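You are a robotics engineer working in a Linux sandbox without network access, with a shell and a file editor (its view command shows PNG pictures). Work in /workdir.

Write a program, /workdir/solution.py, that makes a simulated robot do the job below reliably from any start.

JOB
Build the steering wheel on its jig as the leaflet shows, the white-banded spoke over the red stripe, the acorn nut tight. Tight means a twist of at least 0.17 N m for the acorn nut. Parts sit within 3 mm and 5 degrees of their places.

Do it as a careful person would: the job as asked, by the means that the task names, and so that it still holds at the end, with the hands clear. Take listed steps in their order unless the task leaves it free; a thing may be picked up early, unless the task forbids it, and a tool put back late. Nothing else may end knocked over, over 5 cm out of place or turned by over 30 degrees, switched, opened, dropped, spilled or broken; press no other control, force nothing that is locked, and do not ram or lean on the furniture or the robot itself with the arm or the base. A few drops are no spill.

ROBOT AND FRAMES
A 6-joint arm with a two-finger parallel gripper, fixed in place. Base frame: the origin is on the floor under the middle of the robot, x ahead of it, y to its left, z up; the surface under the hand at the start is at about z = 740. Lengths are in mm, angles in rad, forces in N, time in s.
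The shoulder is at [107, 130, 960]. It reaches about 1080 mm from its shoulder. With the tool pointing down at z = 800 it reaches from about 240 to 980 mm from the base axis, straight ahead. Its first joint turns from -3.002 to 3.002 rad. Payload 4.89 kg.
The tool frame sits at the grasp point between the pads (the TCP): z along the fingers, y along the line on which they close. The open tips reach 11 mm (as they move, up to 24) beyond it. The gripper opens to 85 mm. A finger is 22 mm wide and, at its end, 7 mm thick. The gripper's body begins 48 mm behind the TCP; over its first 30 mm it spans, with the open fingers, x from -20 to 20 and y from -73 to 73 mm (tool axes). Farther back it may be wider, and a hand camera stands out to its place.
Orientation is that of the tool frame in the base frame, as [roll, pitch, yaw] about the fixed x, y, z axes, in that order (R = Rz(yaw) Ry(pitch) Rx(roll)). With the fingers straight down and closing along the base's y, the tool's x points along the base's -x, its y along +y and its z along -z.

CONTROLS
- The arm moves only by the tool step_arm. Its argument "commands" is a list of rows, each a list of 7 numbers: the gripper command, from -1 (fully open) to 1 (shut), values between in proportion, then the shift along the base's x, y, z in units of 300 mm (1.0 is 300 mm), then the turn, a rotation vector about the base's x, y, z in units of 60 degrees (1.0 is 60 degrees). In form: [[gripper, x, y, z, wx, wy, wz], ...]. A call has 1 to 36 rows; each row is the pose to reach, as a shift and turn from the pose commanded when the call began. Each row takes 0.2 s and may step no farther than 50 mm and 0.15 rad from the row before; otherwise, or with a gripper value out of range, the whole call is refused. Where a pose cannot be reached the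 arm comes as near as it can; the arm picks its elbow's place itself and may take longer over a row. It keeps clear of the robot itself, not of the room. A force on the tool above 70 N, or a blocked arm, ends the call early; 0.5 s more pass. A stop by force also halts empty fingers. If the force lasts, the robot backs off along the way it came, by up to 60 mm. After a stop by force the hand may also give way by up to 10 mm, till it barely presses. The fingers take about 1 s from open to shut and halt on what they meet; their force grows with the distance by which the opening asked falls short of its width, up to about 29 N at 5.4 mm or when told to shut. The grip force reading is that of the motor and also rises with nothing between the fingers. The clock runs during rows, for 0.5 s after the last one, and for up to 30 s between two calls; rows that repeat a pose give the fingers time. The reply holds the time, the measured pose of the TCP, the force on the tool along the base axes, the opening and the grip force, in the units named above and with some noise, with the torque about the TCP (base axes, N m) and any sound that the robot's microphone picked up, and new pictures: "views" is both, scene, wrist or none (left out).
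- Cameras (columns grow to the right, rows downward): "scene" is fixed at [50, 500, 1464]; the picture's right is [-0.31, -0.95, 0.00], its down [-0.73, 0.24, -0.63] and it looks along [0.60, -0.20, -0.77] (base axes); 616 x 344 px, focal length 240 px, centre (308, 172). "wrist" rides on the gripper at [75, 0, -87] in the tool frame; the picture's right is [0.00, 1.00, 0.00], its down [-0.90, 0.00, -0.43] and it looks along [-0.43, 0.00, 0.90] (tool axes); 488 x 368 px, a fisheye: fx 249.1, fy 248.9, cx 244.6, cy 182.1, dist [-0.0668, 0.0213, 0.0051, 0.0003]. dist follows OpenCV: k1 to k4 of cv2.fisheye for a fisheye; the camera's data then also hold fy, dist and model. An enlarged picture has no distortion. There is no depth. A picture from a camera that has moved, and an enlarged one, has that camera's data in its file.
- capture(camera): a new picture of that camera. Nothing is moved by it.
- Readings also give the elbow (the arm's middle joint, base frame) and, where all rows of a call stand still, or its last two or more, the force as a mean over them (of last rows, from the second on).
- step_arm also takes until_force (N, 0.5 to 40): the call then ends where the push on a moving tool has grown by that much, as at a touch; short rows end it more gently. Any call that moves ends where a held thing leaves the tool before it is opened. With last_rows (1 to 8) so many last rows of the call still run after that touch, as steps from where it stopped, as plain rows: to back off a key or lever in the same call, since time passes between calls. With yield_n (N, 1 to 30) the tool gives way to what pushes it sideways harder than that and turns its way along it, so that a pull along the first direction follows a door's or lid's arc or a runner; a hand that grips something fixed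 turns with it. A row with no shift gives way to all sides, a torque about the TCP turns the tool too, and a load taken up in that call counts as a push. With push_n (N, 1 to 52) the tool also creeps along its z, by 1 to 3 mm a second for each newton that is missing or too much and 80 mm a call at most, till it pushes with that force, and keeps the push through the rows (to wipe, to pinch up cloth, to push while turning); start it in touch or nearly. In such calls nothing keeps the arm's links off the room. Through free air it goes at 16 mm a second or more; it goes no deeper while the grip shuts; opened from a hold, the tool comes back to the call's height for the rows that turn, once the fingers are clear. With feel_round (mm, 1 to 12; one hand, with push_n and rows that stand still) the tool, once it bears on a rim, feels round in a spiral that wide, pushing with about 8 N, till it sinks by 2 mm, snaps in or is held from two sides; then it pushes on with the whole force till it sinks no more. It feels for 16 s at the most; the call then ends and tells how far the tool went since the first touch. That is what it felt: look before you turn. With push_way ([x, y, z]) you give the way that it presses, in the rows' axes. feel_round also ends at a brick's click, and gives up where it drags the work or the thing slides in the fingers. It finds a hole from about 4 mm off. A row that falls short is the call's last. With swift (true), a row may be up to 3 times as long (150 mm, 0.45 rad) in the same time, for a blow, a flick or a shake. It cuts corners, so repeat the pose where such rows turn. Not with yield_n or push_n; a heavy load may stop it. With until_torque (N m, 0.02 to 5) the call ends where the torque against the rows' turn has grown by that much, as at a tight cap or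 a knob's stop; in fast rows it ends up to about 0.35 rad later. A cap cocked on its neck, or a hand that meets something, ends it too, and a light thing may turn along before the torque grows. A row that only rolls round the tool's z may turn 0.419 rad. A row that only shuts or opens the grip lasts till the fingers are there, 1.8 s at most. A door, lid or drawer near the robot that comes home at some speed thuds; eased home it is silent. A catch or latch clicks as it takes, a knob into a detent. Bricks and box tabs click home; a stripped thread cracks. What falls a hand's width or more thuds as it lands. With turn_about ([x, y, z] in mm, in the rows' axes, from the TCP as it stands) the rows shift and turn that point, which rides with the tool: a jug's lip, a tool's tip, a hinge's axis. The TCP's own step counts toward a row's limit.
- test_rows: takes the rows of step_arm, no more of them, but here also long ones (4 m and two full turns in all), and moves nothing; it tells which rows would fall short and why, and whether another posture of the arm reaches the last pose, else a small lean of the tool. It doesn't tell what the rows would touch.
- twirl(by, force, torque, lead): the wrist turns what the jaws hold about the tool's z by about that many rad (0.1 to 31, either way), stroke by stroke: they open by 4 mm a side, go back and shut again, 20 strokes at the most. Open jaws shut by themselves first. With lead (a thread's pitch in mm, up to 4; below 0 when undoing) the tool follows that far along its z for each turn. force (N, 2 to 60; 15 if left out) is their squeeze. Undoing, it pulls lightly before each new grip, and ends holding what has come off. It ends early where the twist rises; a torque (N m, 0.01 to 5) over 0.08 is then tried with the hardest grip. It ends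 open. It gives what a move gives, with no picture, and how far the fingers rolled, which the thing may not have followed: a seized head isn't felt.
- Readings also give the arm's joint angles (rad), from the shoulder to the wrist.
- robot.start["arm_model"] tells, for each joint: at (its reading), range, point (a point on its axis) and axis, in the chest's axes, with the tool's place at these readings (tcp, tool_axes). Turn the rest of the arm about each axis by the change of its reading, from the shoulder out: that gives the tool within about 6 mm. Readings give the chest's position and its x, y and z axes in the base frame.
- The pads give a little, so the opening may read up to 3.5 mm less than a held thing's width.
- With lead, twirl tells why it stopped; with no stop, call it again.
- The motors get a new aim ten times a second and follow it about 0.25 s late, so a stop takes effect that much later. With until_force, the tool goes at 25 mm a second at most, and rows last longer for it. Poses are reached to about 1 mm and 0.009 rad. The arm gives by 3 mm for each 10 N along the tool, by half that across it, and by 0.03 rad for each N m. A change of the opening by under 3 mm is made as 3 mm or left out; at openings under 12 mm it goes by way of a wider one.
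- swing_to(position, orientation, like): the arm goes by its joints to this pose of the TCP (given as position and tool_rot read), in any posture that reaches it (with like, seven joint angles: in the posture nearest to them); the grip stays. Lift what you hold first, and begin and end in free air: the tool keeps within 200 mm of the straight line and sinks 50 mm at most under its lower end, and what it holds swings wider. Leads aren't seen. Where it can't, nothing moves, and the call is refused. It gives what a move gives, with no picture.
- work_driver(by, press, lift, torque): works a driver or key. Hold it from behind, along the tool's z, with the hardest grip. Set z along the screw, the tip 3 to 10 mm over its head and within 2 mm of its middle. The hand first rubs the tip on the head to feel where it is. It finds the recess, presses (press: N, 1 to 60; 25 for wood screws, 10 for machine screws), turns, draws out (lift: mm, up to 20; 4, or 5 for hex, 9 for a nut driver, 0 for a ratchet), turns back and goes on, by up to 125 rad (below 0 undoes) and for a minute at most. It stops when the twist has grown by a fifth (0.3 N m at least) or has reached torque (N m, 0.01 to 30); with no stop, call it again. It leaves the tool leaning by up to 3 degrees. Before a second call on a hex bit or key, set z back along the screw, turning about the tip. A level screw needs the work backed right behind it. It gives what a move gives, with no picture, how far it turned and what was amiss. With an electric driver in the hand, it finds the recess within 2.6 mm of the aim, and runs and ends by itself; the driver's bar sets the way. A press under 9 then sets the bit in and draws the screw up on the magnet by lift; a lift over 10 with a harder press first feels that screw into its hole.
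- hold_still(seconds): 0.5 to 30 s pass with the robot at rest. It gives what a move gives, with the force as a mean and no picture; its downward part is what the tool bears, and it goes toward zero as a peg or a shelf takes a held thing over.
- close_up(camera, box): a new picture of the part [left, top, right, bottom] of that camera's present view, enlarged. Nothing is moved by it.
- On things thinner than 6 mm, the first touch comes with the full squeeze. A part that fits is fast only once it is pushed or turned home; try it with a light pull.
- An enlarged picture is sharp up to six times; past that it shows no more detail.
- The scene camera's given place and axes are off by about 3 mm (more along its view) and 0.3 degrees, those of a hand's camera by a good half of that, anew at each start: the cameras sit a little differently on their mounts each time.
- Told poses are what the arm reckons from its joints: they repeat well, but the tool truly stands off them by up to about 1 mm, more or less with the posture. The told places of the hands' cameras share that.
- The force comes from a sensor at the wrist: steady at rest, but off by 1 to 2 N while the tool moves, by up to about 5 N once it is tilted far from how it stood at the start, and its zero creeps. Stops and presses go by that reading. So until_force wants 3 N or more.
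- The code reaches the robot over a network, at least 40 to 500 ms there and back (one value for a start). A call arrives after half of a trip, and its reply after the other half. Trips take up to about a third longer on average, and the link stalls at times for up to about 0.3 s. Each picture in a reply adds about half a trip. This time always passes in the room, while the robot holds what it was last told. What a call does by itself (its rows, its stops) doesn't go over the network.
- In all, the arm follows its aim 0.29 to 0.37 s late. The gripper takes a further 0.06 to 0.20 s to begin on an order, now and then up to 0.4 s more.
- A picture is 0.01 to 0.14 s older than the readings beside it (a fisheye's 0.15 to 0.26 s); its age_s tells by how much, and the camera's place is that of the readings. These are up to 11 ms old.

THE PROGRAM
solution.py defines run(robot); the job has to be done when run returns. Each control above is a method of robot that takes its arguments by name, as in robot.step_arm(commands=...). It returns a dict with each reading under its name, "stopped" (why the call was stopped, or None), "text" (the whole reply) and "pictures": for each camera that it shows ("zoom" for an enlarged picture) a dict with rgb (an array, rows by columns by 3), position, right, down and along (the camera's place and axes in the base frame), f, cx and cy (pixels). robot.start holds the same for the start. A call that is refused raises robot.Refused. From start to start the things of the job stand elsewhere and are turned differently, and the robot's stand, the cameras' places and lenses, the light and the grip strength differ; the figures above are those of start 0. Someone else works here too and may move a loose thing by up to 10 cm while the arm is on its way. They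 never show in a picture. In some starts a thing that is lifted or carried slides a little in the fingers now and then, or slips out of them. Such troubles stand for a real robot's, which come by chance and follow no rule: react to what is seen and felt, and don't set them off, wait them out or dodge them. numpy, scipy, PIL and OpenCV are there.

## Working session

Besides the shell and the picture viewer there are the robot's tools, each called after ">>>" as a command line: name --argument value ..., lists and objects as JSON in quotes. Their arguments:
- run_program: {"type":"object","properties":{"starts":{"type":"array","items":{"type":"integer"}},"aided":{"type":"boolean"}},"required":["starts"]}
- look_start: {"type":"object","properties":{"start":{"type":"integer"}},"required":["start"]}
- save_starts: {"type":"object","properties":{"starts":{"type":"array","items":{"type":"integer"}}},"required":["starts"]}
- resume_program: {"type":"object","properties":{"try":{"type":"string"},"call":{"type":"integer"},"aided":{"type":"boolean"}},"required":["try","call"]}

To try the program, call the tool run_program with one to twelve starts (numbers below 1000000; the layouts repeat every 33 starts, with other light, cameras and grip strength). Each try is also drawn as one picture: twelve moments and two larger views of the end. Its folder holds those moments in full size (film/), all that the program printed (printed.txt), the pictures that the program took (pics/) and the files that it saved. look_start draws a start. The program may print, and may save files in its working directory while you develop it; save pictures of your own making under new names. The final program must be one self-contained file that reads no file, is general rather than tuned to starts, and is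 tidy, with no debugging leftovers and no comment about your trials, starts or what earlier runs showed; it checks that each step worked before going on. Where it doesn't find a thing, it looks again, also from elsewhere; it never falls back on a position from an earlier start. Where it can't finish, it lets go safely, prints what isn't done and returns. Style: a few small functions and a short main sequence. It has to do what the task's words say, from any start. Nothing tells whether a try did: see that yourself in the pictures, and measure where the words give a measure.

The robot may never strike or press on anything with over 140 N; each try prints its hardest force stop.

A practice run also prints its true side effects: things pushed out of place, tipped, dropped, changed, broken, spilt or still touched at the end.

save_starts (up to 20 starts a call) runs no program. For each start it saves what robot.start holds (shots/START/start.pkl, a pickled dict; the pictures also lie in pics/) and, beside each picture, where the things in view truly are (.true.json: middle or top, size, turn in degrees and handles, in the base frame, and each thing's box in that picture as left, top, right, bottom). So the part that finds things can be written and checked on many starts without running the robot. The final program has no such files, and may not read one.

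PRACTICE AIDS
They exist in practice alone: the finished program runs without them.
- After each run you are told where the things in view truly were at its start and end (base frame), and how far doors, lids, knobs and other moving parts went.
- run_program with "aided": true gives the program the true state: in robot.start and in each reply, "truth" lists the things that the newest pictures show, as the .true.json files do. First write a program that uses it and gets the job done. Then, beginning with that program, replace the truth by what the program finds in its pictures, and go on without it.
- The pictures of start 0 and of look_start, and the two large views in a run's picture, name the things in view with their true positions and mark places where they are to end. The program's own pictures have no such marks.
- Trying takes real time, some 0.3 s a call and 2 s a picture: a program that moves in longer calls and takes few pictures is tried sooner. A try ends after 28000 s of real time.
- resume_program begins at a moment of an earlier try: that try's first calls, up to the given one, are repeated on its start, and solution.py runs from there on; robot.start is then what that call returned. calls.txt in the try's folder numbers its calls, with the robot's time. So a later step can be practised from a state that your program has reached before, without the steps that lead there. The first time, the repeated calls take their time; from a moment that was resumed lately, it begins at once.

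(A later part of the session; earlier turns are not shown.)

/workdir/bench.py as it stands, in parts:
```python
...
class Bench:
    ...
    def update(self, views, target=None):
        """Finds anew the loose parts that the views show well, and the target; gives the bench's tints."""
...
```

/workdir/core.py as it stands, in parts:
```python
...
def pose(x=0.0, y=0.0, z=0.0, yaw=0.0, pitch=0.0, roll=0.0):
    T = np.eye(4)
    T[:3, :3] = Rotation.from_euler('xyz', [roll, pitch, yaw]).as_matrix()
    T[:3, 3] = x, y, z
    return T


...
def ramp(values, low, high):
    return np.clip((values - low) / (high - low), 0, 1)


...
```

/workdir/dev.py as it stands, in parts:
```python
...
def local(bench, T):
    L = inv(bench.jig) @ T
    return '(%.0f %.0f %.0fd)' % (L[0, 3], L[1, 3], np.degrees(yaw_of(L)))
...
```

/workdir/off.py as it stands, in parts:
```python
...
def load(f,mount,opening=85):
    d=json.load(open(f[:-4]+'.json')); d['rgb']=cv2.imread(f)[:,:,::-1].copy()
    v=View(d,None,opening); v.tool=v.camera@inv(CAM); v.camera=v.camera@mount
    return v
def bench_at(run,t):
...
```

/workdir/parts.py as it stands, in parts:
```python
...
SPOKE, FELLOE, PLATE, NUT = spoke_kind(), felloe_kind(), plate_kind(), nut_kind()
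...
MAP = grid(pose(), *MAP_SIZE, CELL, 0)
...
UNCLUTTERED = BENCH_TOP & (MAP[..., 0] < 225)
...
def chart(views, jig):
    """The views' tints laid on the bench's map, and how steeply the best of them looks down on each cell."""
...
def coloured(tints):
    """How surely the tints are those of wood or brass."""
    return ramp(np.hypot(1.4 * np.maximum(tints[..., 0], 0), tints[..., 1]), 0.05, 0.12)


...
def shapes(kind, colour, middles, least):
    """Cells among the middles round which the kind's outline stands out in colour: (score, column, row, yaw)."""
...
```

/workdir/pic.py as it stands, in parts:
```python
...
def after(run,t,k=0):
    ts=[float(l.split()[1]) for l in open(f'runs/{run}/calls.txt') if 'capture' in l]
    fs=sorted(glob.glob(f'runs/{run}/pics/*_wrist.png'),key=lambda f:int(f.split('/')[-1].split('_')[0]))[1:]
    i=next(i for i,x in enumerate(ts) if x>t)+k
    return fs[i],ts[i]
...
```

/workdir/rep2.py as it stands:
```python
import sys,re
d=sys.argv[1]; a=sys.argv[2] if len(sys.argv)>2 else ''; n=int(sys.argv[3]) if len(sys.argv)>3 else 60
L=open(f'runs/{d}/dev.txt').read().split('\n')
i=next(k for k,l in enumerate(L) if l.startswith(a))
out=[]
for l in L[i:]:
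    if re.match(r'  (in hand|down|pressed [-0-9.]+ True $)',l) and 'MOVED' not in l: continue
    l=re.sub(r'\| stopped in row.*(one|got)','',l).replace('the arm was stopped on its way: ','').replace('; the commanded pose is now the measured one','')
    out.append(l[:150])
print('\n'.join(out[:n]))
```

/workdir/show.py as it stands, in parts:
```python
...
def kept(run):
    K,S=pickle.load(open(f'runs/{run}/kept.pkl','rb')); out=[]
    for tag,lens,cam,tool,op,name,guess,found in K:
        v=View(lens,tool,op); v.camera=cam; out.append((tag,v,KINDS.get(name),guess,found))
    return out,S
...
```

>>> run_program --starts '[333,336,338,342,345,348]'

```text
start 333: the program ran to its end; ended at 2178 s after 952 calls; force stops 0; side effects: none; picture: runs/031_start333/film.png
truly, at the start (base frame, mm): king spoke middle [213.0, 507.0, 749.0], turned 113.0 degrees; wheel spoke middle [301.0, 357.0, 749.0], turned -140.0 degrees; wheel spoke middle [270.0, 566.0, 749.0], turned 130.0 degrees; wheel spoke middle [405.0, 634.0, 749.0], turned 171.0 degrees; wheel spoke middle [495.0, 516.0, 749.0], turned -126.0 degrees; wheel spoke middle [107.0, 480.0, 749.0], turned 147.0 degrees; rim felloe middle [552.0, 26.0, 749.0], turned 70.0 degrees; rim felloe middle [685.0, -87.0, 749.0], turned 57.0 degrees; rim felloe middle [634.0, 80.0, 749.0], turned 47.0 degrees; rim felloe middle [755.0, -51.0, 749.0], turned 45.0 degrees; rim felloe middle [698.0, 111.0, 749.0], turned 46.0 degrees; rim felloe middle [858.0, -3.0, 749.0], turned -8.0 degrees; hub plate middle [748.0, 269.0, 748.0], turned 108.0 degrees; acorn nut middle [896.0, 159.0, 753.0], turned 62.0 degrees
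truly, at the end (base frame, mm): king spoke middle [585.0, 373.0, 769.0], turned 45.0 degrees; wheel spoke middle [612.0, 271.0, 769.0], turned -15.0 degrees; wheel spoke middle [410.0, 325.0, 769.0], turned 165.0 degrees; wheel spoke middle [538.0, 197.0, 769.0], turned -75.0 degrees; wheel spoke middle [484.0, 399.0, 769.0], turned 105.0 degrees; wheel spoke middle [436.0, 224.0, 769.0], turned -135.0 degrees; rim felloe middle [483.0, 402.0, 778.0], turned 105.0 degrees; rim felloe middle [538.0, 194.0, 778.0], turned -75.0 degrees; rim felloe middle [407.0, 326.0, 778.0], turned 165.0 degrees; rim felloe middle [434.0, 223.0, 778.0], turned -135.0 degrees; rim felloe middle [586.0, 374.0, 778.0], turned 46.0 degrees; rim felloe middle [615.0, 270.0, 778.0], turned -15.0 degrees; hub plate middle [510.0, 298.0, 785.0], turned 177.0 degrees; acorn nut middle [511.0, 298.0, 806.0], turned 69.0 degrees
Mishap: the spoke is not in the fingers.
Mishap: the spoke does not go into its place.
Mishap: INJECTED drop.
Mishap: INJECTED drop.
Mishap: INJECTED drop.
Mishap: INJECTED drop.
Mishap: INJECTED drop.
Mishap: INJECTED drop.
Mishap: INJECTED drop.
Mishap: INJECTED drop.
Mishap: INJECTED drop.
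Mishap: INJECTED drop.

start 336: the program ran to its end; ended at 1739 s after 749 calls; force stops 0; side effects: none; picture: runs/031_start336/film.png
truly, at the start (base frame, mm): king spoke middle [719.0, 453.0, 749.0], turned -24.0 degrees; wheel spoke middle [447.0, 410.0, 749.0], turned 129.0 degrees; wheel spoke middle [238.0, 342.0, 749.0], turned -50.0 degrees; wheel spoke middle [536.0, 522.0, 749.0], turned -119.0 degrees; wheel spoke middle [306.0, 341.0, 749.0], turned 135.0 degrees; wheel spoke middle [330.0, 427.0, 749.0], turned 130.0 degrees; rim felloe middle [641.0, 39.0, 749.0], turned 51.0 degrees; rim felloe middle [1036.0, -199.0, 749.0], turned -163.0 degrees; rim felloe middle [805.0, 36.0, 749.0], turned 49.0 degrees; rim felloe middle [858.0, -143.0, 749.0], turned 48.0 degrees; rim felloe middle [879.0, 120.0, 749.0], turned 143.0 degrees; rim felloe middle [941.0, -73.0, 749.0], turned 35.0 degrees; hub plate middle [847.0, 256.0, 748.0], turned 36.0 degrees; acorn nut middle [969.0, 5.0, 753.0], turned 163.0 degrees
truly, at the end (base frame, mm): king spoke middle [726.0, 302.0, 769.0], turned 45.0 degrees; wheel spoke middle [625.0, 329.0, 769.0], turned 105.0 degrees; wheel spoke middle [753.0, 201.0, 769.0], turned -15.0 degrees; wheel spoke middle [550.0, 255.0, 769.0], turned 165.0 degrees; wheel spoke middle [578.0, 154.0, 769.0], turned -135.0 degrees; wheel spoke middle [679.0, 126.0, 769.0], turned -75.0 degrees; rim felloe middle [728.0, 303.0, 778.0], turned 45.0 degrees; rim felloe middle [755.0, 200.0, 778.0], turned -15.0 degrees; rim felloe middle [624.0, 331.0, 778.0], turned 105.0 degrees; rim felloe middle [679.0, 124.0, 778.0], turned -75.0 degrees; rim felloe middle [548.0, 255.0, 778.0], turned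 165.0 degrees; rim felloe middle [576.0, 151.0, 778.0], turned -135.0 degrees; hub plate middle [652.0, 227.0, 785.0], turned 30.0 degrees; acorn nut middle [652.0, 228.0, 806.0], turned 72.0 degrees
Mishap: INJECTED drop.
Mishap: the spoke is not in the fingers.
Mishap: INJECTED drop.
Mishap: the arm was stopped on its way: stopped in row 15: the held thing left the tool; the commanded pose is now the measured one.
Mishap: INJECTED drop.
Mishap: INJECTED drop.
Mishap: INJECTED drop.
Mishap: the spoke does not go home.
Mishap: INJECTED drop.
Mishap: INJECTED drop.
Mishap: INJECTED drop.
Mishap: INJECTED drop.

start 338: the program ran to its end; ended at 2324 s after 957 calls; force stops 0; side effects: none; picture: runs/031_start338/film.png
truly, at the start (base frame, mm): king spoke middle [309.0, 343.0, 749.0], turned 135.0 degrees; wheel spoke middle [511.0, 487.0, 749.0], turned -25.0 degrees; wheel spoke middle [467.0, 283.0, 749.0], turned -144.0 degrees; wheel spoke middle [387.0, 414.0, 749.0], turned 4.0 degrees; wheel spoke middle [336.0, 144.0, 749.0], turned 132.0 degrees; wheel spoke middle [285.0, 279.0, 749.0], turned 146.0 degrees; rim felloe middle [618.0, -45.0, 749.0], turned 154.0 degrees; rim felloe middle [939.0, -192.0, 749.0], turned -134.0 degrees; rim felloe middle [684.0, -184.0, 749.0], turned 7.0 degrees; rim felloe middle [826.0, -192.0, 749.0], turned 45.0 degrees; rim felloe middle [761.0, 6.0, 749.0], turned 25.0 degrees; rim felloe middle [1016.0, -27.0, 749.0], turned 121.0 degrees; hub plate middle [822.0, 122.0, 748.0], turned -161.0 degrees; acorn nut middle [989.0, 90.0, 753.0], turned 104.0 degrees
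truly, at the end (base frame, mm): king spoke middle [656.0, 231.0, 769.0], turned 45.0 degrees; wheel spoke middle [683.0, 130.0, 769.0], turned -15.0 degrees; wheel spoke middle [554.0, 258.0, 769.0], turned 105.0 degrees; wheel spoke middle [507.0, 83.0, 769.0], turned -135.0 degrees; wheel spoke middle [608.0, 56.0, 769.0], turned -75.0 degrees; wheel spoke middle [481.0, 184.0, 769.0], turned 165.0 degrees; rim felloe middle [657.0, 233.0, 778.0], turned 45.0 degrees; rim felloe middle [609.0, 53.0, 778.0], turned -75.0 degrees; rim felloe middle [478.0, 185.0, 778.0], turned 165.0 degrees; rim felloe middle [506.0, 81.0, 778.0], turned -135.0 degrees; rim felloe middle [553.0, 260.0, 778.0], turned 105.0 degrees; rim felloe middle [685.0, 129.0, 778.0], turned -16.0 degrees; hub plate middle [582.0, 157.0, 785.0], turned -153.0 degrees; acorn nut middle [581.0, 157.0, 806.0], turned -113.0 degrees
Mishap: INJECTED drop.
Mishap: the spoke does not sit in the fingers as it should.
Mishap: INJECTED drop.
Mishap: the spoke is not in the fingers.
Mishap: INJECTED drop.
Mishap: INJECTED drop.
Mishap: INJECTED drop.
Mishap: INJECTED drop.
Mishap: the felloe is not in the fingers.
Mishap: INJECTED drop.
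Mishap: INJECTED drop.
Mishap: the felloe is not in the fingers.
Mishap: INJECTED drop.
Mishap: the felloe 6 was not found.
Mishap: the arm was stopped on its way: stopped in row 15: the held thing left the tool; the commanded pose is now the measured one.
Mishap: INJECTED drop.
Mishap: INJECTED drop.
Mishap: the acorn nut is not in the fingers.

start 342: the program ran to its end; ended at 1582 s after 602 calls; force stops 0; side effects: none; picture: runs/031_start342/film.png
truly, at the start (base frame, mm): king spoke middle [495.0, 793.0, 749.0], turned 21.0 degrees; wheel spoke middle [414.0, 656.0, 749.0], turned 116.0 degrees; wheel spoke middle [681.0, 589.0, 749.0], turned -63.0 degrees; wheel spoke middle [534.0, 497.0, 749.0], turned -122.0 degrees; wheel spoke middle [378.0, 407.0, 749.0], turned 146.0 degrees; wheel spoke middle [374.0, 559.0, 749.0], turned 115.0 degrees; rim felloe middle [681.0, 77.0, 749.0], turned 45.0 degrees; rim felloe middle [900.0, -93.0, 749.0], turned 61.0 degrees; rim felloe middle [755.0, 157.0, 749.0], turned 28.0 degrees; rim felloe middle [934.0, 56.0, 749.0], turned 178.0 degrees; rim felloe middle [842.0, 204.0, 749.0], turned 41.0 degrees; rim felloe middle [1061.0, 201.0, 749.0], turned -91.0 degrees; hub plate middle [865.0, 369.0, 748.0], turned -32.0 degrees; acorn nut middle [934.0, 233.0, 753.0], turned -143.0 degrees
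truly, at the end (base frame, mm): king spoke middle [726.0, 443.0, 769.0], turned 45.0 degrees; wheel spoke middle [679.0, 268.0, 769.0], turned -75.0 degrees; wheel spoke middle [754.0, 342.0, 769.0], turned -15.0 degrees; wheel spoke middle [624.0, 471.0, 769.0], turned 105.0 degrees; wheel spoke middle [551.0, 397.0, 769.0], turned 165.0 degrees; wheel spoke middle [577.0, 295.0, 769.0], turned -135.0 degrees; rim felloe middle [681.0, 77.0, 749.0], turned 45.0 degrees; rim felloe middle [900.0, -93.0, 749.0], turned 61.0 degrees; rim felloe middle [607.0, 615.0, 749.0], turned -98.0 degrees; rim felloe middle [934.0, 56.0, 749.0], turned 178.0 degrees; rim felloe middle [842.0, 204.0, 749.0], turned 41.0 degrees; rim felloe middle [1061.0, 201.0, 749.0], turned -91.0 degrees; hub plate middle [844.0, 199.0, 765.0], turned -32.0 degrees; acorn nut middle [934.0, 233.0, 753.0], turned -143.0 degrees; leaflet middle [874.0, 632.0, 873.0], turned -44.0 degrees
Mishap: INJECTED drop.
Mishap: INJECTED drop.
Mishap: INJECTED drop.
Mishap: the arm was stopped on its way: stopped in row 11: the held thing left the tool; the commanded pose is now the measured one.
Mishap: INJECTED drop.
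Mishap: INJECTED drop.
Mishap: INJECTED drop.
Mishap: the felloe does not sit in the fingers as it should.
Mishap: the felloe lies where it cannot be gripped.
Mishap: the felloe lies where it cannot be gripped.
Mishap: the felloe lies where it cannot be gripped.
Mishap: the felloe lies where it cannot be gripped.
Mishap: the felloe lies where it cannot be gripped.
Mishap: the felloe lies where it cannot be gripped.
Mishap: the felloe lies where it cannot be gripped.
Mishap: the felloe lies where it cannot be gripped.
Mishap: the felloe lies where it cannot be gripped.
Mishap: the felloe lies where it cannot be gripped.
Mishap: the felloe lies where it cannot be gripped.
Mishap: the felloe lies where it cannot be gripped.
Mishap: the felloe lies where it cannot be gripped.
Mishap: the felloe lies where it cannot be gripped.
Mishap: the felloe lies where it cannot be gripped.
Not done: felloe 1, felloe 2, felloe 3, felloe 4, felloe 5, felloe 6, hub plate, acorn nut (the felloe lies where it cannot be gripped).

start 345: the program ran to its end; ended at 2032 s after 761 calls; force stops 0; side effects: none; picture: runs/031_start345/film.png
truly, at the start (base frame, mm): king spoke middle [545.0, 615.0, 749.0], turned 117.0 degrees; wheel spoke middle [257.0, 554.0, 749.0], turned 92.0 degrees; wheel spoke middle [382.0, 558.0, 749.0], turned 135.0 degrees; wheel spoke middle [443.0, 715.0, 749.0], turned -127.0 degrees; wheel spoke middle [338.0, 348.0, 749.0], turned 149.0 degrees; wheel spoke middle [175.0, 465.0, 749.0], turned -56.0 degrees; rim felloe middle [577.0, 105.0, 749.0], turned 51.0 degrees; rim felloe middle [820.0, -196.0, 749.0], turned -22.0 degrees; rim felloe middle [735.0, 58.0, 749.0], turned 50.0 degrees; rim felloe middle [1040.0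, -16.0, 749.0], turned -46.0 degrees; rim felloe middle [774.0, 124.0, 749.0], turned 50.0 degrees; rim felloe middle [848.0, -26.0, 749.0], turned 137.0 degrees; hub plate middle [860.0, 230.0, 748.0], turned -16.0 degrees; acorn nut middle [745.0, 374.0, 753.0], turned 153.0 degrees
truly, at the end (base frame, mm): king spoke middle [655.0, 372.0, 769.0], turned 45.0 degrees; wheel spoke middle [683.0, 272.0, 769.0], turned -15.0 degrees; wheel spoke middle [480.0, 326.0, 769.0], turned 165.0 degrees; wheel spoke middle [609.0, 197.0, 769.0], turned -75.0 degrees; wheel spoke middle [554.0, 400.0, 769.0], turned 105.0 degrees; wheel spoke middle [507.0, 224.0, 769.0], turned -135.0 degrees; rim felloe middle [657.0, 374.0, 778.0], turned 45.0 degrees; rim felloe middle [610.0, 194.0, 778.0], turned -75.0 degrees; rim felloe middle [478.0, 327.0, 778.0], turned 165.0 degrees; rim felloe middle [686.0, 271.0, 778.0], turned -15.0 degrees; rim felloe middle [554.0, 402.0, 778.0], turned 104.0 degrees; rim felloe middle [505.0, 222.0, 778.0], turned -135.0 degrees; hub plate middle [582.0, 299.0, 785.0], turned 45.0 degrees; acorn nut middle [581.0, 299.0, 806.0], turned 138.0 degrees
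Mishap: INJECTED drop.
Mishap: INJECTED drop.
Mishap: the spoke does not go home.
Mishap: INJECTED drop.
Mishap: the felloe is not in the fingers.
Mishap: INJECTED drop.
Mishap: the felloe is not in the fingers.
Mishap: INJECTED drop.
Mishap: the arm was stopped on its way: stopped in row 8: the held thing left the tool; the commanded pose is now the measured one.
Mishap: INJECTED drop.
Mishap: INJECTED drop.
Mishap: the acorn nut does not go into its place.

start 348: the program ran to its end; ended at 543 s after 250 calls; force stops 0; side effects: none; picture: runs/031_start348/film.png
truly, at the start (base frame, mm): king spoke middle [393.0, 467.0, 749.0], turned 135.0 degrees; wheel spoke middle [338.0, 660.0, 749.0], turned -32.0 degrees; wheel spoke middle [627.0, 584.0, 749.0], turned -53.0 degrees; wheel spoke middle [523.0, 558.0, 749.0], turned 157.0 degrees; wheel spoke middle [234.0, 446.0, 749.0], turned 137.0 degrees; wheel spoke middle [293.0, 461.0, 749.0], turned 140.0 degrees; rim felloe middle [854.0, -68.0, 749.0], turned 29.0 degrees; rim felloe middle [608.0, 134.0, 749.0], turned -56.0 degrees; rim felloe middle [714.0, 65.0, 749.0], turned 5.0 degrees; rim felloe middle [1068.0, 185.0, 749.0], turned 102.0 degrees; rim felloe middle [815.0, 137.0, 749.0], turned 57.0 degrees; rim felloe middle [1012.0, 55.0, 749.0], turned 47.0 degrees; hub plate middle [861.0, 298.0, 748.0], turned -91.0 degrees; acorn nut middle [884.0, 174.0, 753.0], turned 84.0 degrees
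truly, at the end (base frame, mm): king spoke middle [592.0, 427.0, 776.0], turned 64.0 degrees; wheel spoke middle [347.0, 659.0, 749.0], turned -3.0 degrees; wheel spoke middle [627.0, 584.0, 749.0], turned -53.0 degrees; wheel spoke middle [523.0, 558.0, 749.0], turned 157.0 degrees; wheel spoke middle [258.0, 396.0, 749.0], turned 144.0 degrees; wheel spoke middle [293.0, 461.0, 749.0], turned 140.0 degrees; rim felloe middle [854.0, -68.0, 749.0], turned 29.0 degrees; rim felloe middle [608.0, 134.0, 749.0], turned -56.0 degrees; rim felloe middle [714.0, 65.0, 749.0], turned 5.0 degrees; rim felloe middle [815.0, 137.0, 749.0], turned 57.0 degrees; rim felloe middle [1012.0, 55.0, 749.0], turned 47.0 degrees; hub plate middle [861.0, 298.0, 748.0], turned -91.0 degrees
Mishap: INJECTED drop.
Mishap: the spoke lies where it cannot be gripped.
Not done: king spoke, spoke 2, spoke 3, spoke 4, spoke 5, spoke 6, felloe 1, felloe 2, felloe 3, felloe 4, felloe 5, felloe 6, hub plate, acorn nut (the part could not be brought to its place).
```

```bash
cd /workdir && python rep2.py 031_start348 '' 70; echo ------; python rep2.py 031_start342 'felloe 1' 50; cat dev.py
```

```text
jig share 0.8413484
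jig [615.8 333.1] [ 1.6 -1.1  3.6] 14
king spoke 57.9
 approach spoke (-64 252 90d) insert [ 9. -0. 26.] 36 seen 0.84 1.26 
 approach spoke (-64 252 90d) insert [ 9. -0. 26.] 36 seen 0.82 2.68 
  gripped 17.9 2.0 [0.3, -0.1, 0.1] 73.3 
  TROUBLE INJECTED drop | None (88 38 -167d) 108 80.1
  COUNT 13 ['spoke']
  STRAY look [] 100.5
  STRAY look [] 100.5
  STRAY look [(0.33, 'spoke', '(-188 350 92d)')] 120.3
  pressed -6.1 False HIGH
  STRAY spoke (-188 350 92d) 0 
  TROUBLE the spoke lies where it cannot be gripped | None (-188 350 -172d) 56 145.2
  COUNT 14 []
  changed []
 approach spoke (33 427 -78d) set_down [ 9. -0. 26.] 36 seen 0.83 1.02 
 approach spoke (34 427 -77d) set_down [ 9. -0. 26.] 36 seen 0.85 2.75 
  gripped 17.9 1.8 [0.9, 0.3, 0.3] 185.2 
  set down at (40 420 -48d) 
 approach spoke (40 420 -48d) set_down [ 9. -0. 26.] 36 seen 0.85 2.75 
 approach spoke (40 420 -48d) set_down [ 9. -0. 26.] 36 seen 0.70 2.26 
  gripped 17.9 1.8 [0.8, 0.0, 0.4] 212.2 
  set down at (40 420 -48d) 
 approach spoke (40 420 -48d) set_down [ 9. -0. 26.] 36 seen 0.70 2.26 
 approach spoke (40 419 -48d) set_down [ 9. -0. 26.] 36 seen 0.71 2.83 
  gripped 17.9 1.4 [0.6, 0.3, 0.7] 238.1 
  set down at (40 420 -48d) 
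 approach spoke (40 420 -48d) set_down [ 9. -0. 26.] 36 seen 0.71 2.83 
 approach spoke (40 420 -48d) set_down [ 9. -0. 26.] 36 seen 0.72 2.42 
  gripped 17.9 0.9 [0.8, 0.0, 0.4] 263.8 
  set down at (40 420 -48d) 
 approach spoke (40 420 -48d) set_down [ 9. -0. 26.] 36 seen 0.72 2.42 
 approach spoke (41 421 -48d) set_down [ 9. -0. 26.] 36 seen 0.77 2.31 
  gripped 17.9 1.4 [0.3, 0.2, 0.7] 289.8 
  set down at (40 420 -48d) 
 approach spoke (40 420 -48d) set_down [ 9. -0. 26.] 36 seen 0.77 2.31 
 approach spoke (40 420 -48d) set_down [ 9. -0. 26.] 36 seen 0.71 2.48 
  gripped 17.9 1.8 [0.6, -0.1, 0.2] 315.8 
  set down at (40 420 -48d) 
 approach spoke (40 420 -48d) set_down [ 9. -0. 26.] 36 seen 0.71 2.48 
 approach spoke (39 422 -48d) set_down [ 9. -0. 26.] 36 seen 0.71 2.10 
  gripped 17.9 2.3 [0.5, 0.1, 0.5] 342.0 
  set down at (40 420 -48d) 
 approach spoke (40 420 -48d) set_down [ 9. -0. 26.] 36 seen 0.71 2.10 
 approach spoke (41 420 -48d) set_down [ 9. -0. 26.] 36 seen 0.74 2.63 
  gripped 17.9 1.7 [0.4, 0.2, 0.6] 368.1 
  set down at (40 420 -48d) 
 approach spoke (40 420 -48d) set_down [ 9. -0. 26.] 36 seen 0.74 2.63 
 approach spoke (40 420 -48d) set_down [ 9. -0. 26.] 36 seen 0.79 2.62 
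  gripped 17.9 1.6 [0.2, 0.4, 0.4] 394.2 
  set down at (40 420 -48d) 
 approach spoke (40 420 -48d) set_down [ 9. -0. 26.] 36 seen 0.79 2.62 
 approach spoke (40 421 -48d) set_down [ 9. -0. 26.] 36 seen 0.80 2.20 
  gripped 17.9 1.7 [0.1, 0.7, 0.5] 420.8 
  set down at (40 420 -48d) 
 approach spoke (40 420 -48d) set_down [ 9. -0. 26.] 36 seen 0.80 2.20 
 approach spoke (40 419 -48d) set_down [ 9. -0. 26.] 36 seen 0.75 2.63 
  gripped 17.9 1.4 [0.6, 0.5, 0.4] 447.1 
  set down at (40 420 -48d) 
 approach spoke (40 420 -48d) set_down [ 9. -0. 26.] 36 seen 0.75 2.63 
 approach spoke (40 420 -48d) set_down [ 9. -0. 26.] 36 seen 0.78 2.56 
  gripped 17.9 1.0 [0.6, 0.4, 0.3] 473.6 
  set down at (40 420 -48d) 
 approach spoke (40 420 -48d) set_down [ 9. -0. 26.] 36 seen 0.78 2.56 
 approach spoke (40 420 -48d) set_down [ 9. -0. 26.] 36 seen 0.77 2.66 
  gripped 17.9 1.4 [0.0, 0.4, 0.9] 499.6 
  set down at (40 420 -48d) 
 approach spoke (40 420 -48d) set_down [ 9. -0. 26.] 36 seen 0.77 2.66 
 approach spoke (41 420 -48d) set_down [ 9. -0. 26.] 36 seen 0.73 2.63 
------
felloe 1 803.1
 approach felloe (-81 -241 41d) insert [-0.  0. 25.] 50 seen 0.60 0.48 
 approach felloe (-80 -239 41d) insert [-0.  0. 25.] 50 seen 0.80 0.36 
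  gripped 32.3 1.5 [0.0, 0.1, 0.4] 817.3 
  TROUBLE INJECTED drop | None (8 -131 113d) 84 822.8
  COUNT 13 ['felloe']
  STRAY look [] 841.3
  STRAY look [] 841.3
  STRAY look [] 864.1
  changed [0.05, 0.03, 0.04, 0.15, 0.1, 0.12]
 approach felloe (-66 -218 40d) insert [-0.  0. 25.] 50 seen 0.62 0.43 
  LOST from sight 7 6
 approach felloe (-64 -214 44d) insert [-0.  0. 25.] 50 seen 0.50 0.46 
 approach felloe (-63 -214 45d) insert [-0.  0. 25.] 50 seen 0.34 0.54 
  gripped 32.7 1.4 [0.0, -0.2, 0.7] 905.9 
  in hand [ 0.8 -0.2 -4.2] [-0. 29. -5.] 0.38 0.47 0.53 MOVED
  WORKED in [-0.3 -0.2  0. ] [0.1, -0.5, 2.3] None
  in hand [-1.9  0.1 -5. ] [   0. -135.   -3.] 0.46 0.57 MOVED
  TROUBLE the felloe does not sit in the fingers as it should | None (114 -0 90d) 62 925.7
  set down at (140 200 -143d) 
  COUNT 13 ['felloe']
  STRAY look [(0.43, 'felloe', '(132 198 -144d)')] 970.9
  STRAY felloe (132 198 -144d) 1 
  TROUBLE the felloe lies where it cannot be gripped | None (132 198 173d) 63 992.4
  COUNT 13 ['felloe']
  STRAY look [(0.42, 'felloe', '(132 198 -144d)')] 1013.3
  STRAY felloe (132 198 -144d) 1 
  TROUBLE the felloe lies where it cannot be gripped | None (132 198 173d) 62 1035.1
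  COUNT 13 ['felloe']
  STRAY look [(0.42, 'felloe', '(130 198 -144d)')] 1055.8
  STRAY felloe (130 198 -144d) 1 
  TROUBLE the felloe lies where it cannot be gripped | None (129 199 173d) 62 1077.0
  COUNT 13 ['felloe']
  STRAY look [(0.41, 'felloe', '(132 198 -144d)')] 1097.9
  STRAY felloe (132 198 -144d) 1 
  TROUBLE the felloe lies where it cannot be gripped | None (132 198 173d) 63 1119.2
  COUNT 13 ['felloe']
  STRAY look [(0.42, 'felloe', '(132 198 -144d)')] 1140.3
  STRAY felloe (132 198 -144d) 1 
  TROUBLE the felloe lies where it cannot be gripped | None (132 199 173d) 63 1161.9
  COUNT 13 ['felloe']
  STRAY look [(0.41, 'felloe', '(132 198 -144d)')] 1182.7
  STRAY felloe (132 198 -144d) 1 
  TROUBLE the felloe lies where it cannot be gripped | None (132 198 173d) 63 1203.6
  COUNT 13 ['felloe']
  STRAY look [(0.41, 'felloe', '(132 196 -144d)')] 1224.5
  STRAY felloe (132 196 -144d) 1 
  TROUBLE the felloe lies where it cannot be gripped | None (132 196 173d) 63 1245.9
  COUNT 13 ['felloe']
  STRAY look [(0.42, 'felloe', '(130 198 -144d)')] 1266.8


import pickle
KEPT = []
def note(*a):
    with open('dev.txt', 'a') as f: print(*a, file=f)
def keep(tag, view, name, guess, found):
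    KEPT.append((tag, view.lens, view.camera, view.tool, view.opening, name, guess, found))
def local(bench, T):
    L = inv(bench.jig) @ T
    return '(%.0f %.0f %.0fd)' % (L[0, 3], L[1, 3], np.degrees(yaw_of(L)))
STATES = {}
def checkpoint(bench, name):
    if name in STATES: return
    note(name, bench.arm.reply['time'])
    f = lambda ps: [(p.kind.name, p.pose, p.king, p.hold) for p in ps]
    STATES[name] = dict(jig=bench.jig, mount=bench.arm.mount, eyes=bench.arm.eyes, loose=f(bench.loose), built=f(bench.built), time=bench.arm.reply['time'], leaflet=bench.leaflet.astype(np.float16) if not STATES else None)
def dump():
    pickle.dump((KEPT, STATES), open('kept.pkl', 'wb'))
INJECT = 0.0
RNG = np.random.default_rng()
def inject(bench, part, goal):
    """dev: open the fingers at a random moment of the carry"""
    part.drops = getattr(part, 'drops', 0)
    if part.kind.name in REPEAT:
        if np.linalg.norm((goal - bench.jig)[:2, 3]) > 130 or DROPPED.count(part.kind.name) >= REPEAT[part.kind.name]: return
        DROPPED.append(part.kind.name)
    elif RNG.random() >= INJECT or DROPPED.count((len(bench.built))) >= 1: return
    DROPPED.append(len(bench.built))
    arm = bench.arm; rows = []
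    real = arm.follow
    arm.follow = lambda poses, **o: rows.extend(poses)
    bench.travel(goal)
    del arm.follow
    ks = [k for k in range(1, max(2, len(rows) - 3))]
    near = [k for k in ks if np.linalg.norm((rows[k + 1] - bench.jig)[:2, 3]) < 220]
    k = int(RNG.choice(near if near and RNG.random() < 0.4 else ks[:30]))
    if part.kind.name in REPEAT:
        lo, hi = ZONE[part.kind.name]
        k = int(RNG.choice([k for k in ks if lo < np.linalg.norm((rows[k + 1] - bench.jig)[:2, 3]) < hi] or ks))
    cmds = []; k = min(k, 31)
    for i, T in enumerate(rows[:k + 4]):
        turn = Rotation.from_matrix(T[:3, :3] @ arm.tool[:3, :3].T).as_rotvec()
        cmds.append([1.0 if i < k else 1 - (part.kind.width + 8) / 42.5, *((T - arm.tool)[:3, 3] / 300).tolist(), *(turn / np.radians(60)).tolist()])
    arm.grip = cmds[-1][0]
    arm.read(arm.robot.step_arm(commands=cmds))
    raise Trouble('INJECTED drop')
DROPPED = []
REPEAT = {}
ZONE = {'acorn nut': (30, 170), 'hub plate': (60, 260), 'felloe': (0, 400)}
```

View /workdir/runs/031_start348/film.png

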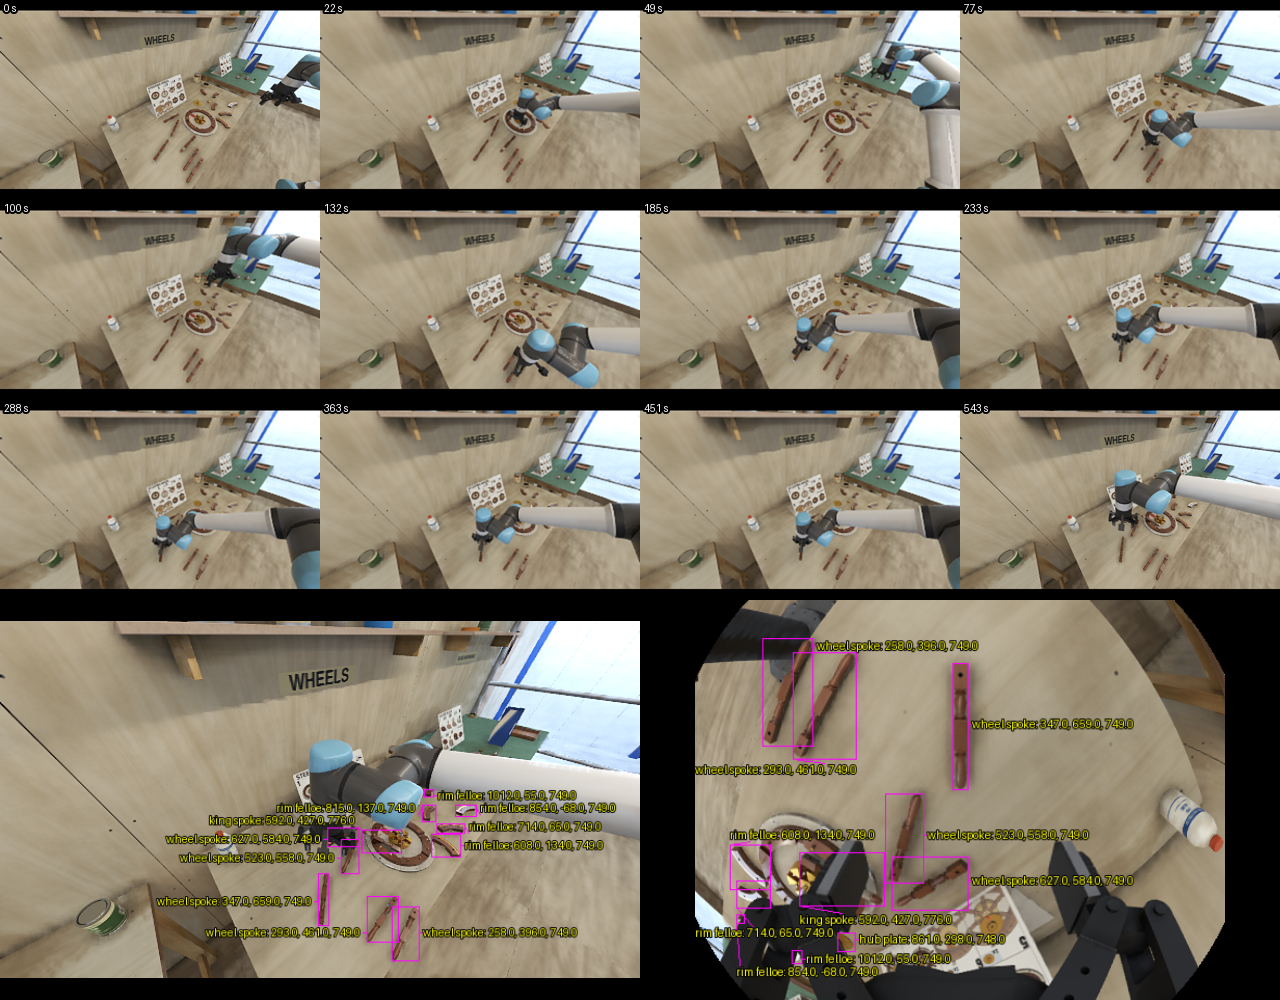

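```bash
cd /workdir && cat pic.py off.py; python pic.py 031_start348:84 031_start348:90 031_start348:97 031_start348:150 031_start348:158 031_start348:170
```

```text
"""pic.py RUN:time[+k] ... -> m.png (k-th capture after that time)"""
import sys,glob,cv2,json,numpy as np
def after(run,t,k=0):
    ts=[float(l.split()[1]) for l in open(f'runs/{run}/calls.txt') if 'capture' in l]
    fs=sorted(glob.glob(f'runs/{run}/pics/*_wrist.png'),key=lambda f:int(f.split('/')[-1].split('_')[0]))[1:]
    i=next(i for i,x in enumerate(ts) if x>t)+k
    return fs[i],ts[i]
if __name__=='__main__':
    ims=[]
    for a in sys.argv[1:]:
        run,t=a.split(':'); t,*k=t.split('+'); f,tt=after(run,float(t),int(k[0]) if k else 0)
        im=cv2.imread(f); cv2.putText(im,f'{run} {tt}',(5,15),0,.5,(0,255,255)); ims.append(im)
    n=3 if len(ims)>4 else 2
    while len(ims)%n and len(ims)>1: ims.append(ims[0]*0)
    cv2.imwrite('m.png',np.vstack([np.hstack(ims[i:i+n]) for i in range(0,len(ims),n)]))
"""offline helpers: views from a run's pictures"""
import json,glob
from show import *
from pic import after
CAM=np.eye(4); CAM[:3]=np.column_stack([[0,1,0],[-0.9026,0,-0.4305],[-0.4305,0,0.9026],[75,0,-87]])
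def load(f,mount,opening=85):
    d=json.load(open(f[:-4]+'.json')); d['rgb']=cv2.imread(f)[:,:,::-1].copy()
    v=View(d,None,opening); v.tool=v.camera@inv(CAM); v.camera=v.camera@mount
    return v
def bench_at(run,t):
    K,S=kept(run); s0=list(S.values())[0]; s=[s for s in S.values() if s['time']<=t+0.1][-1]
    b=Bench.__new__(Bench); b.jig=s['jig']; b.leaflet=s0['leaflet'].astype(np.float32)
    def mk(l):
        out=[]
        for e in l:
            p=Part(KINDS[e[0]],e[1]); p.king=e[2]; out.append(p)
        return out
    b.loose,b.built=mk(s['loose']),mk(s['built'])
    return b,s['mount']
```

View /workdir/m.png

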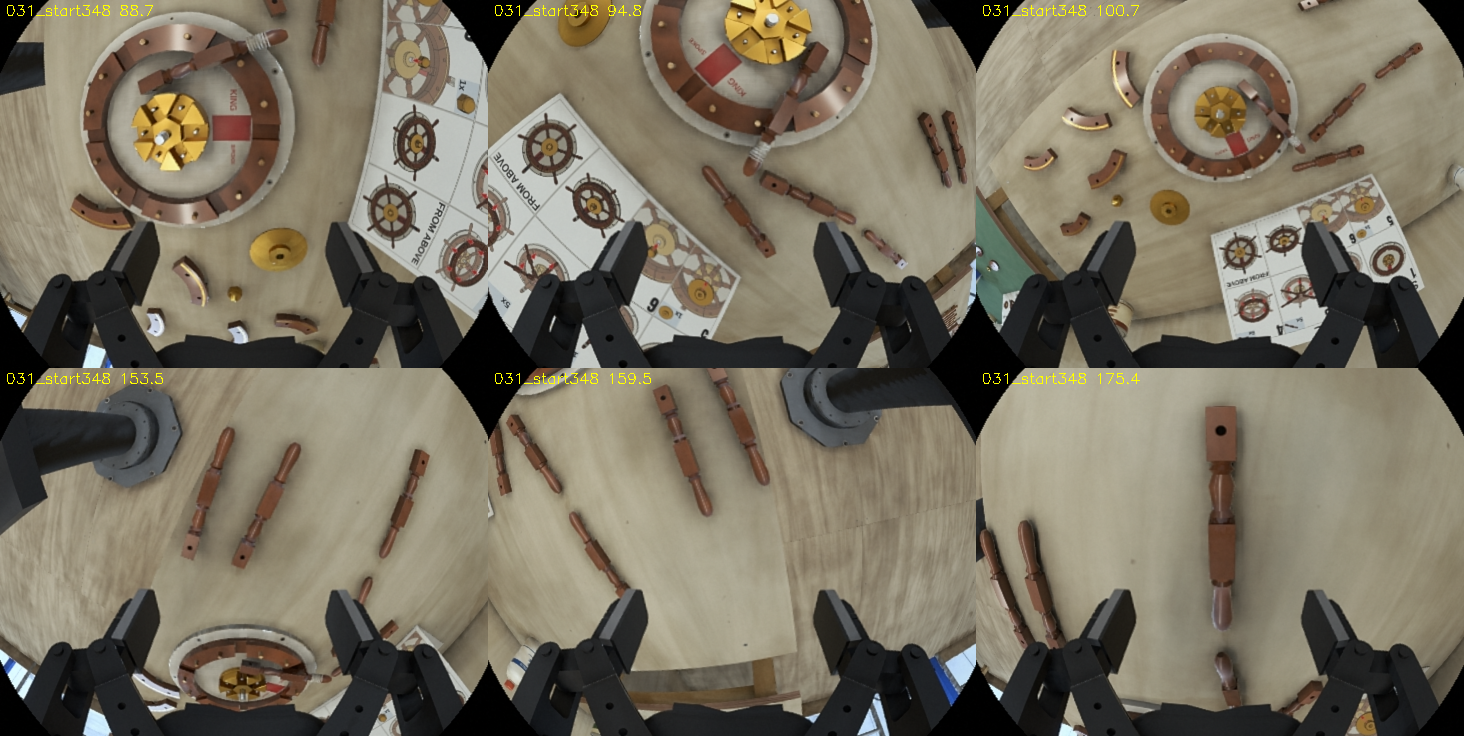

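```bash
cd /workdir && cat show.py | head -40; cat > t348.py <<'E'
from off import *
import main_stub if False else None
E
cat > t348.py <<'E'
from off import *
run='031_start348'
b,mount=bench_at(run,60)
def pr(tag): print(tag,[(p.kind.name[:3],local(b,p.pose),'K'*int(p.king),'T'*int(p.tipped)) for p in b.loose if p.kind is SPOKE or p.pose[1,3]>250])
pr('start')
b.loose=[p for p in b.loose if not p.king]
V=lambda t,k=0: load(after(run,t,k)[0],mount)
b.update([V(84),V(84,1)]); pr('round')
b.update([V(101,k) for k in range(5)]); pr('survey')
b.update([V(150),V(150,1)]); pr('round2')
b.update([V(170)]); pr('near')
E
python t348.py; grep -n capture runs/031_start348/calls.txt | head -30
```

```text
import sys
exec(open('solution.py').read())
KINDS={k.name:k for k in (SPOKE,FELLOE,PLATE,NUT)}
def kept(run):
    K,S=pickle.load(open(f'runs/{run}/kept.pkl','rb')); out=[]
    for tag,lens,cam,tool,op,name,guess,found in K:
        v=View(lens,tool,op); v.camera=cam; out.append((tag,v,KINDS.get(name),guess,found))
    return out,S
def draw(view,edges,T,k=2,im=None,col=(0,255,0)):
    if im is None: im=cv2.resize(view.rgb[:,:,::-1],None,fx=k,fy=k,interpolation=cv2.INTER_CUBIC)
    P=apply(T,edges[:,:3]); s=view.camera[:3,3]-P
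    seen=view.shows(P)&((edges[:,6:]@T[:3,:3].T*s).sum(1)>0.1*np.linalg.norm(s,axis=1))
    for u in (view.pixels(P[seen])+0.5)*k-0.5: cv2.circle(im,(int(u[0]*16),int(u[1]*16)),10,col,-1,cv2.LINE_AA,4)
    return im
if __name__=='__main__':
    K,S=kept(sys.argv[1]); ims=[]
    if len(sys.argv)==2: print([(i,k[0],k[2].name[:2]) for i,k in enumerate(K)]); sys.exit()
    jig=list(S.values())[0]['jig']; k=1.5 if len(sys.argv)<=6 else 1
    for i in map(int,sys.argv[2:]):
        tag,v,kind,g,f=K[i]; im=draw(v,kind.edges,f,k); draw(v,JIG_EDGES,jig,k,im,(255,128,0)); cv2.putText(im,f'{i} {tag}',(5,15),0,.5,(0,255,255)); ims.append(im)
    n=2 if k>1 else 3
    while len(ims)%n and len(ims)>1: ims.append(ims[0]*0)
    cv2.imwrite('m.png',np.vstack([np.hstack(ims[i:i+n]) for i in range(0,len(ims),n)]))
start [('hub', '(147 -199 -0d)', '', ''), ('spo', '(92 225 112d)', '', ''), ('spo', '(-139 319 95d)', '', ''), ('spo', '(-191 350 92d)', '', ''), ('spo', '(34 428 -77d)', '', ''), ('spo', '(185 170 -98d)', '', ''), ('spo', '(-64 252 90d)', 'K', '')]
round [('spo', '(92 225 112d)', '', ''), ('spo', '(-139 319 95d)', '', ''), ('spo', '(-191 350 92d)', '', ''), ('spo', '(34 428 -77d)', '', ''), ('hub', '(147 -197 0d)', '', ''), ('spo', '(185 169 -98d)', '', '')]
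survey [('hub', '(147 -199 -0d)', '', ''), ('spo', '(92 225 112d)', '', ''), ('spo', '(-190 350 92d)', '', ''), ('spo', '(34 428 -77d)', '', ''), ('spo', '(-139 319 95d)', '', ''), ('spo', '(184 169 -98d)', '', '')]
round2 [('hub', '(147 -199 -0d)', '', ''), ('spo', '(92 225 112d)', '', ''), ('spo', '(184 169 -98d)', '', ''), ('spo', '(-139 319 95d)', '', ''), ('spo', '(-210 298 99d)', '', ''), ('spo', '(33 427 -78d)', '', ''), ('spo', '(67 240 113d)', 'K', '')]
near [('hub', '(147 -199 -0d)', '', ''), ('spo', '(92 225 112d)', '', ''), ('spo', '(184 169 -98d)', '', ''), ('spo', '(-139 319 95d)', '', ''), ('spo', '(-210 298 99d)', '', ''), ('spo', '(67 240 113d)', 'K', ''), ('spo', '(34 427 -77d)', '', '')]
2:2 3.5 s capture
5:5 7.0 s capture
7:7 12.2 s capture
9:9 17.4 s capture
11:11 22.6 s capture
14:14 35.6 s capture
16:16 39.0 s capture
18:18 42.4 s capture
20:20 45.8 s capture
22:22 49.0 s capture
24:24 58.1 s capture
26:26 65.1 s capture
31:31 73.5 s capture
38:38 88.7 s capture
40:40 94.8 s capture
42:42 100.7 s capture
44:44 107.1 s capture
46:46 110.5 s capture
48:48 113.9 s capture
50:50 117.3 s capture
52:52 120.5 s capture
61:61 153.5 s capture
63:63 159.5 s capture
65:65 166.6 s capture
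67:67 175.4 s capture
80:80 202.2 s capture
93:93 228.3 s capture
106:106 254.0 s capture
119:119 279.8 s capture
132:132 305.9 s capture
```

```bash
cd /workdir && cat >> t348.py <<'E'
views=[V(150),V(150,1)]
ims=[]
for vs in ([views[0]],[views[1]]):
    t,st=chart(vs,b.jig); ims.append(np.dstack([coloured(t)*(st>0),coloured(t)*(st>0.72),st>0])[390:720,100:350])
K,S=pickle.load(open(f'runs/{run}/kept.pkl','rb'))
k=[k for k in K if k[0]=='stray'][0]; t,new=k[5].astype(np.float32),k[6].astype(np.float32)
ims.append(np.dstack([new,new*0,ramp(t[...,0],.1,.25)])[230:560,100:350])
cv2.imwrite('m.png',cv2.resize((np.hstack(ims)*255).astype(np.uint8),None,fx=2,fy=2))
for name,col in (('min',np.minimum(ramp(t[...,0],.1,.25),.3+new)),('new',new),('mix',np.minimum(np.maximum(ramp(t[...,0],.1,.25),0.7*new),.3+new))):
    print(name,[(round(float(s),2),MAP[r,c][:2],round(np.degrees(y))) for s,c,r,y in sorted(shapes(SPOKE,col,UNCLUTTERED,.2))[::-1][:3]])
E
python t348.py | tail -3
```

```text
survey [('hub', '(147 -199 -0d)', '', ''), ('spo', '(92 225 112d)', '', ''), ('spo', '(-190 350 92d)', '', ''), ('spo', '(34 428 -77d)', '', ''), ('spo', '(-139 319 95d)', '', ''), ('spo', '(184 169 -98d)', '', '')]
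round2 [('hub', '(147 -199 -0d)', '', ''), ('spo', '(92 225 112d)', '', ''), ('spo', '(184 169 -98d)', '', ''), ('spo', '(-139 319 95d)', '', ''), ('spo', '(-210 298 99d)', '', ''), ('spo', '(33 427 -78d)', '', ''), ('spo', '(67 240 113d)', 'K', '')]
near [('hub', '(147 -199 -0d)', '', ''), ('spo', '(92 225 112d)', '', ''), ('spo', '(184 169 -98d)', '', ''), ('spo', '(-139 319 95d)', '', ''), ('spo', '(-210 298 99d)', '', ''), ('spo', '(67 240 113d)', 'K', ''), ('spo', '(34 427 -77d)', '', '')]Traceback (most recent call last):
  File "/workdir/t348.py", line 17, in <module>
    k=[k for k in K if k[0]=='stray'][0]; t,new=k[5].astype(np.float32),k[6].astype(np.float32)
                                                ^^^^^^^^^^^
AttributeError: 'NoneType' object has no attribute 'astype'
```

View /workdir/m.png

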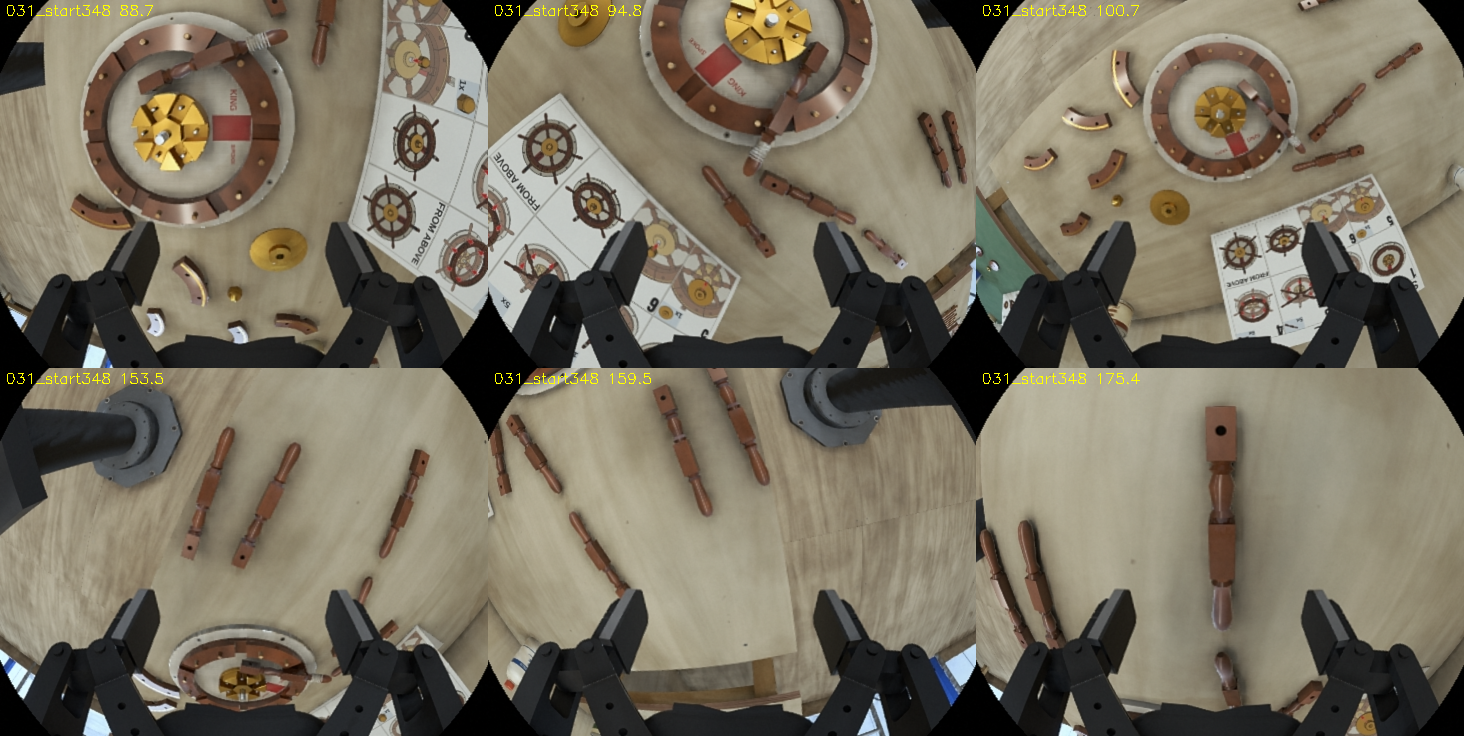

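```bash
cd /workdir && sed -i 's/t,new=k\[5\].astype(np.float32),k\[6\].astype(np.float32)/t,new=k[6].astype(np.float32),k[7].astype(np.float32)/' t348.py && python t348.py | tail -3
```

```text
min [(0.3, array([ 88., 220.]), 112), (0.28, array([178., 168.]), 80), (0.27, array([100., 188.]), 112)]
new [(0.53, array([54., 94.]), 12), (0.5, array([42., 66.]), 16), (0.47, array([92., 88.]), 32)]
mix [(0.34, array([44., 64.]), 16), (0.34, array([54., 94.]), 12), (0.34, array([70., 70.]), 36)]
```

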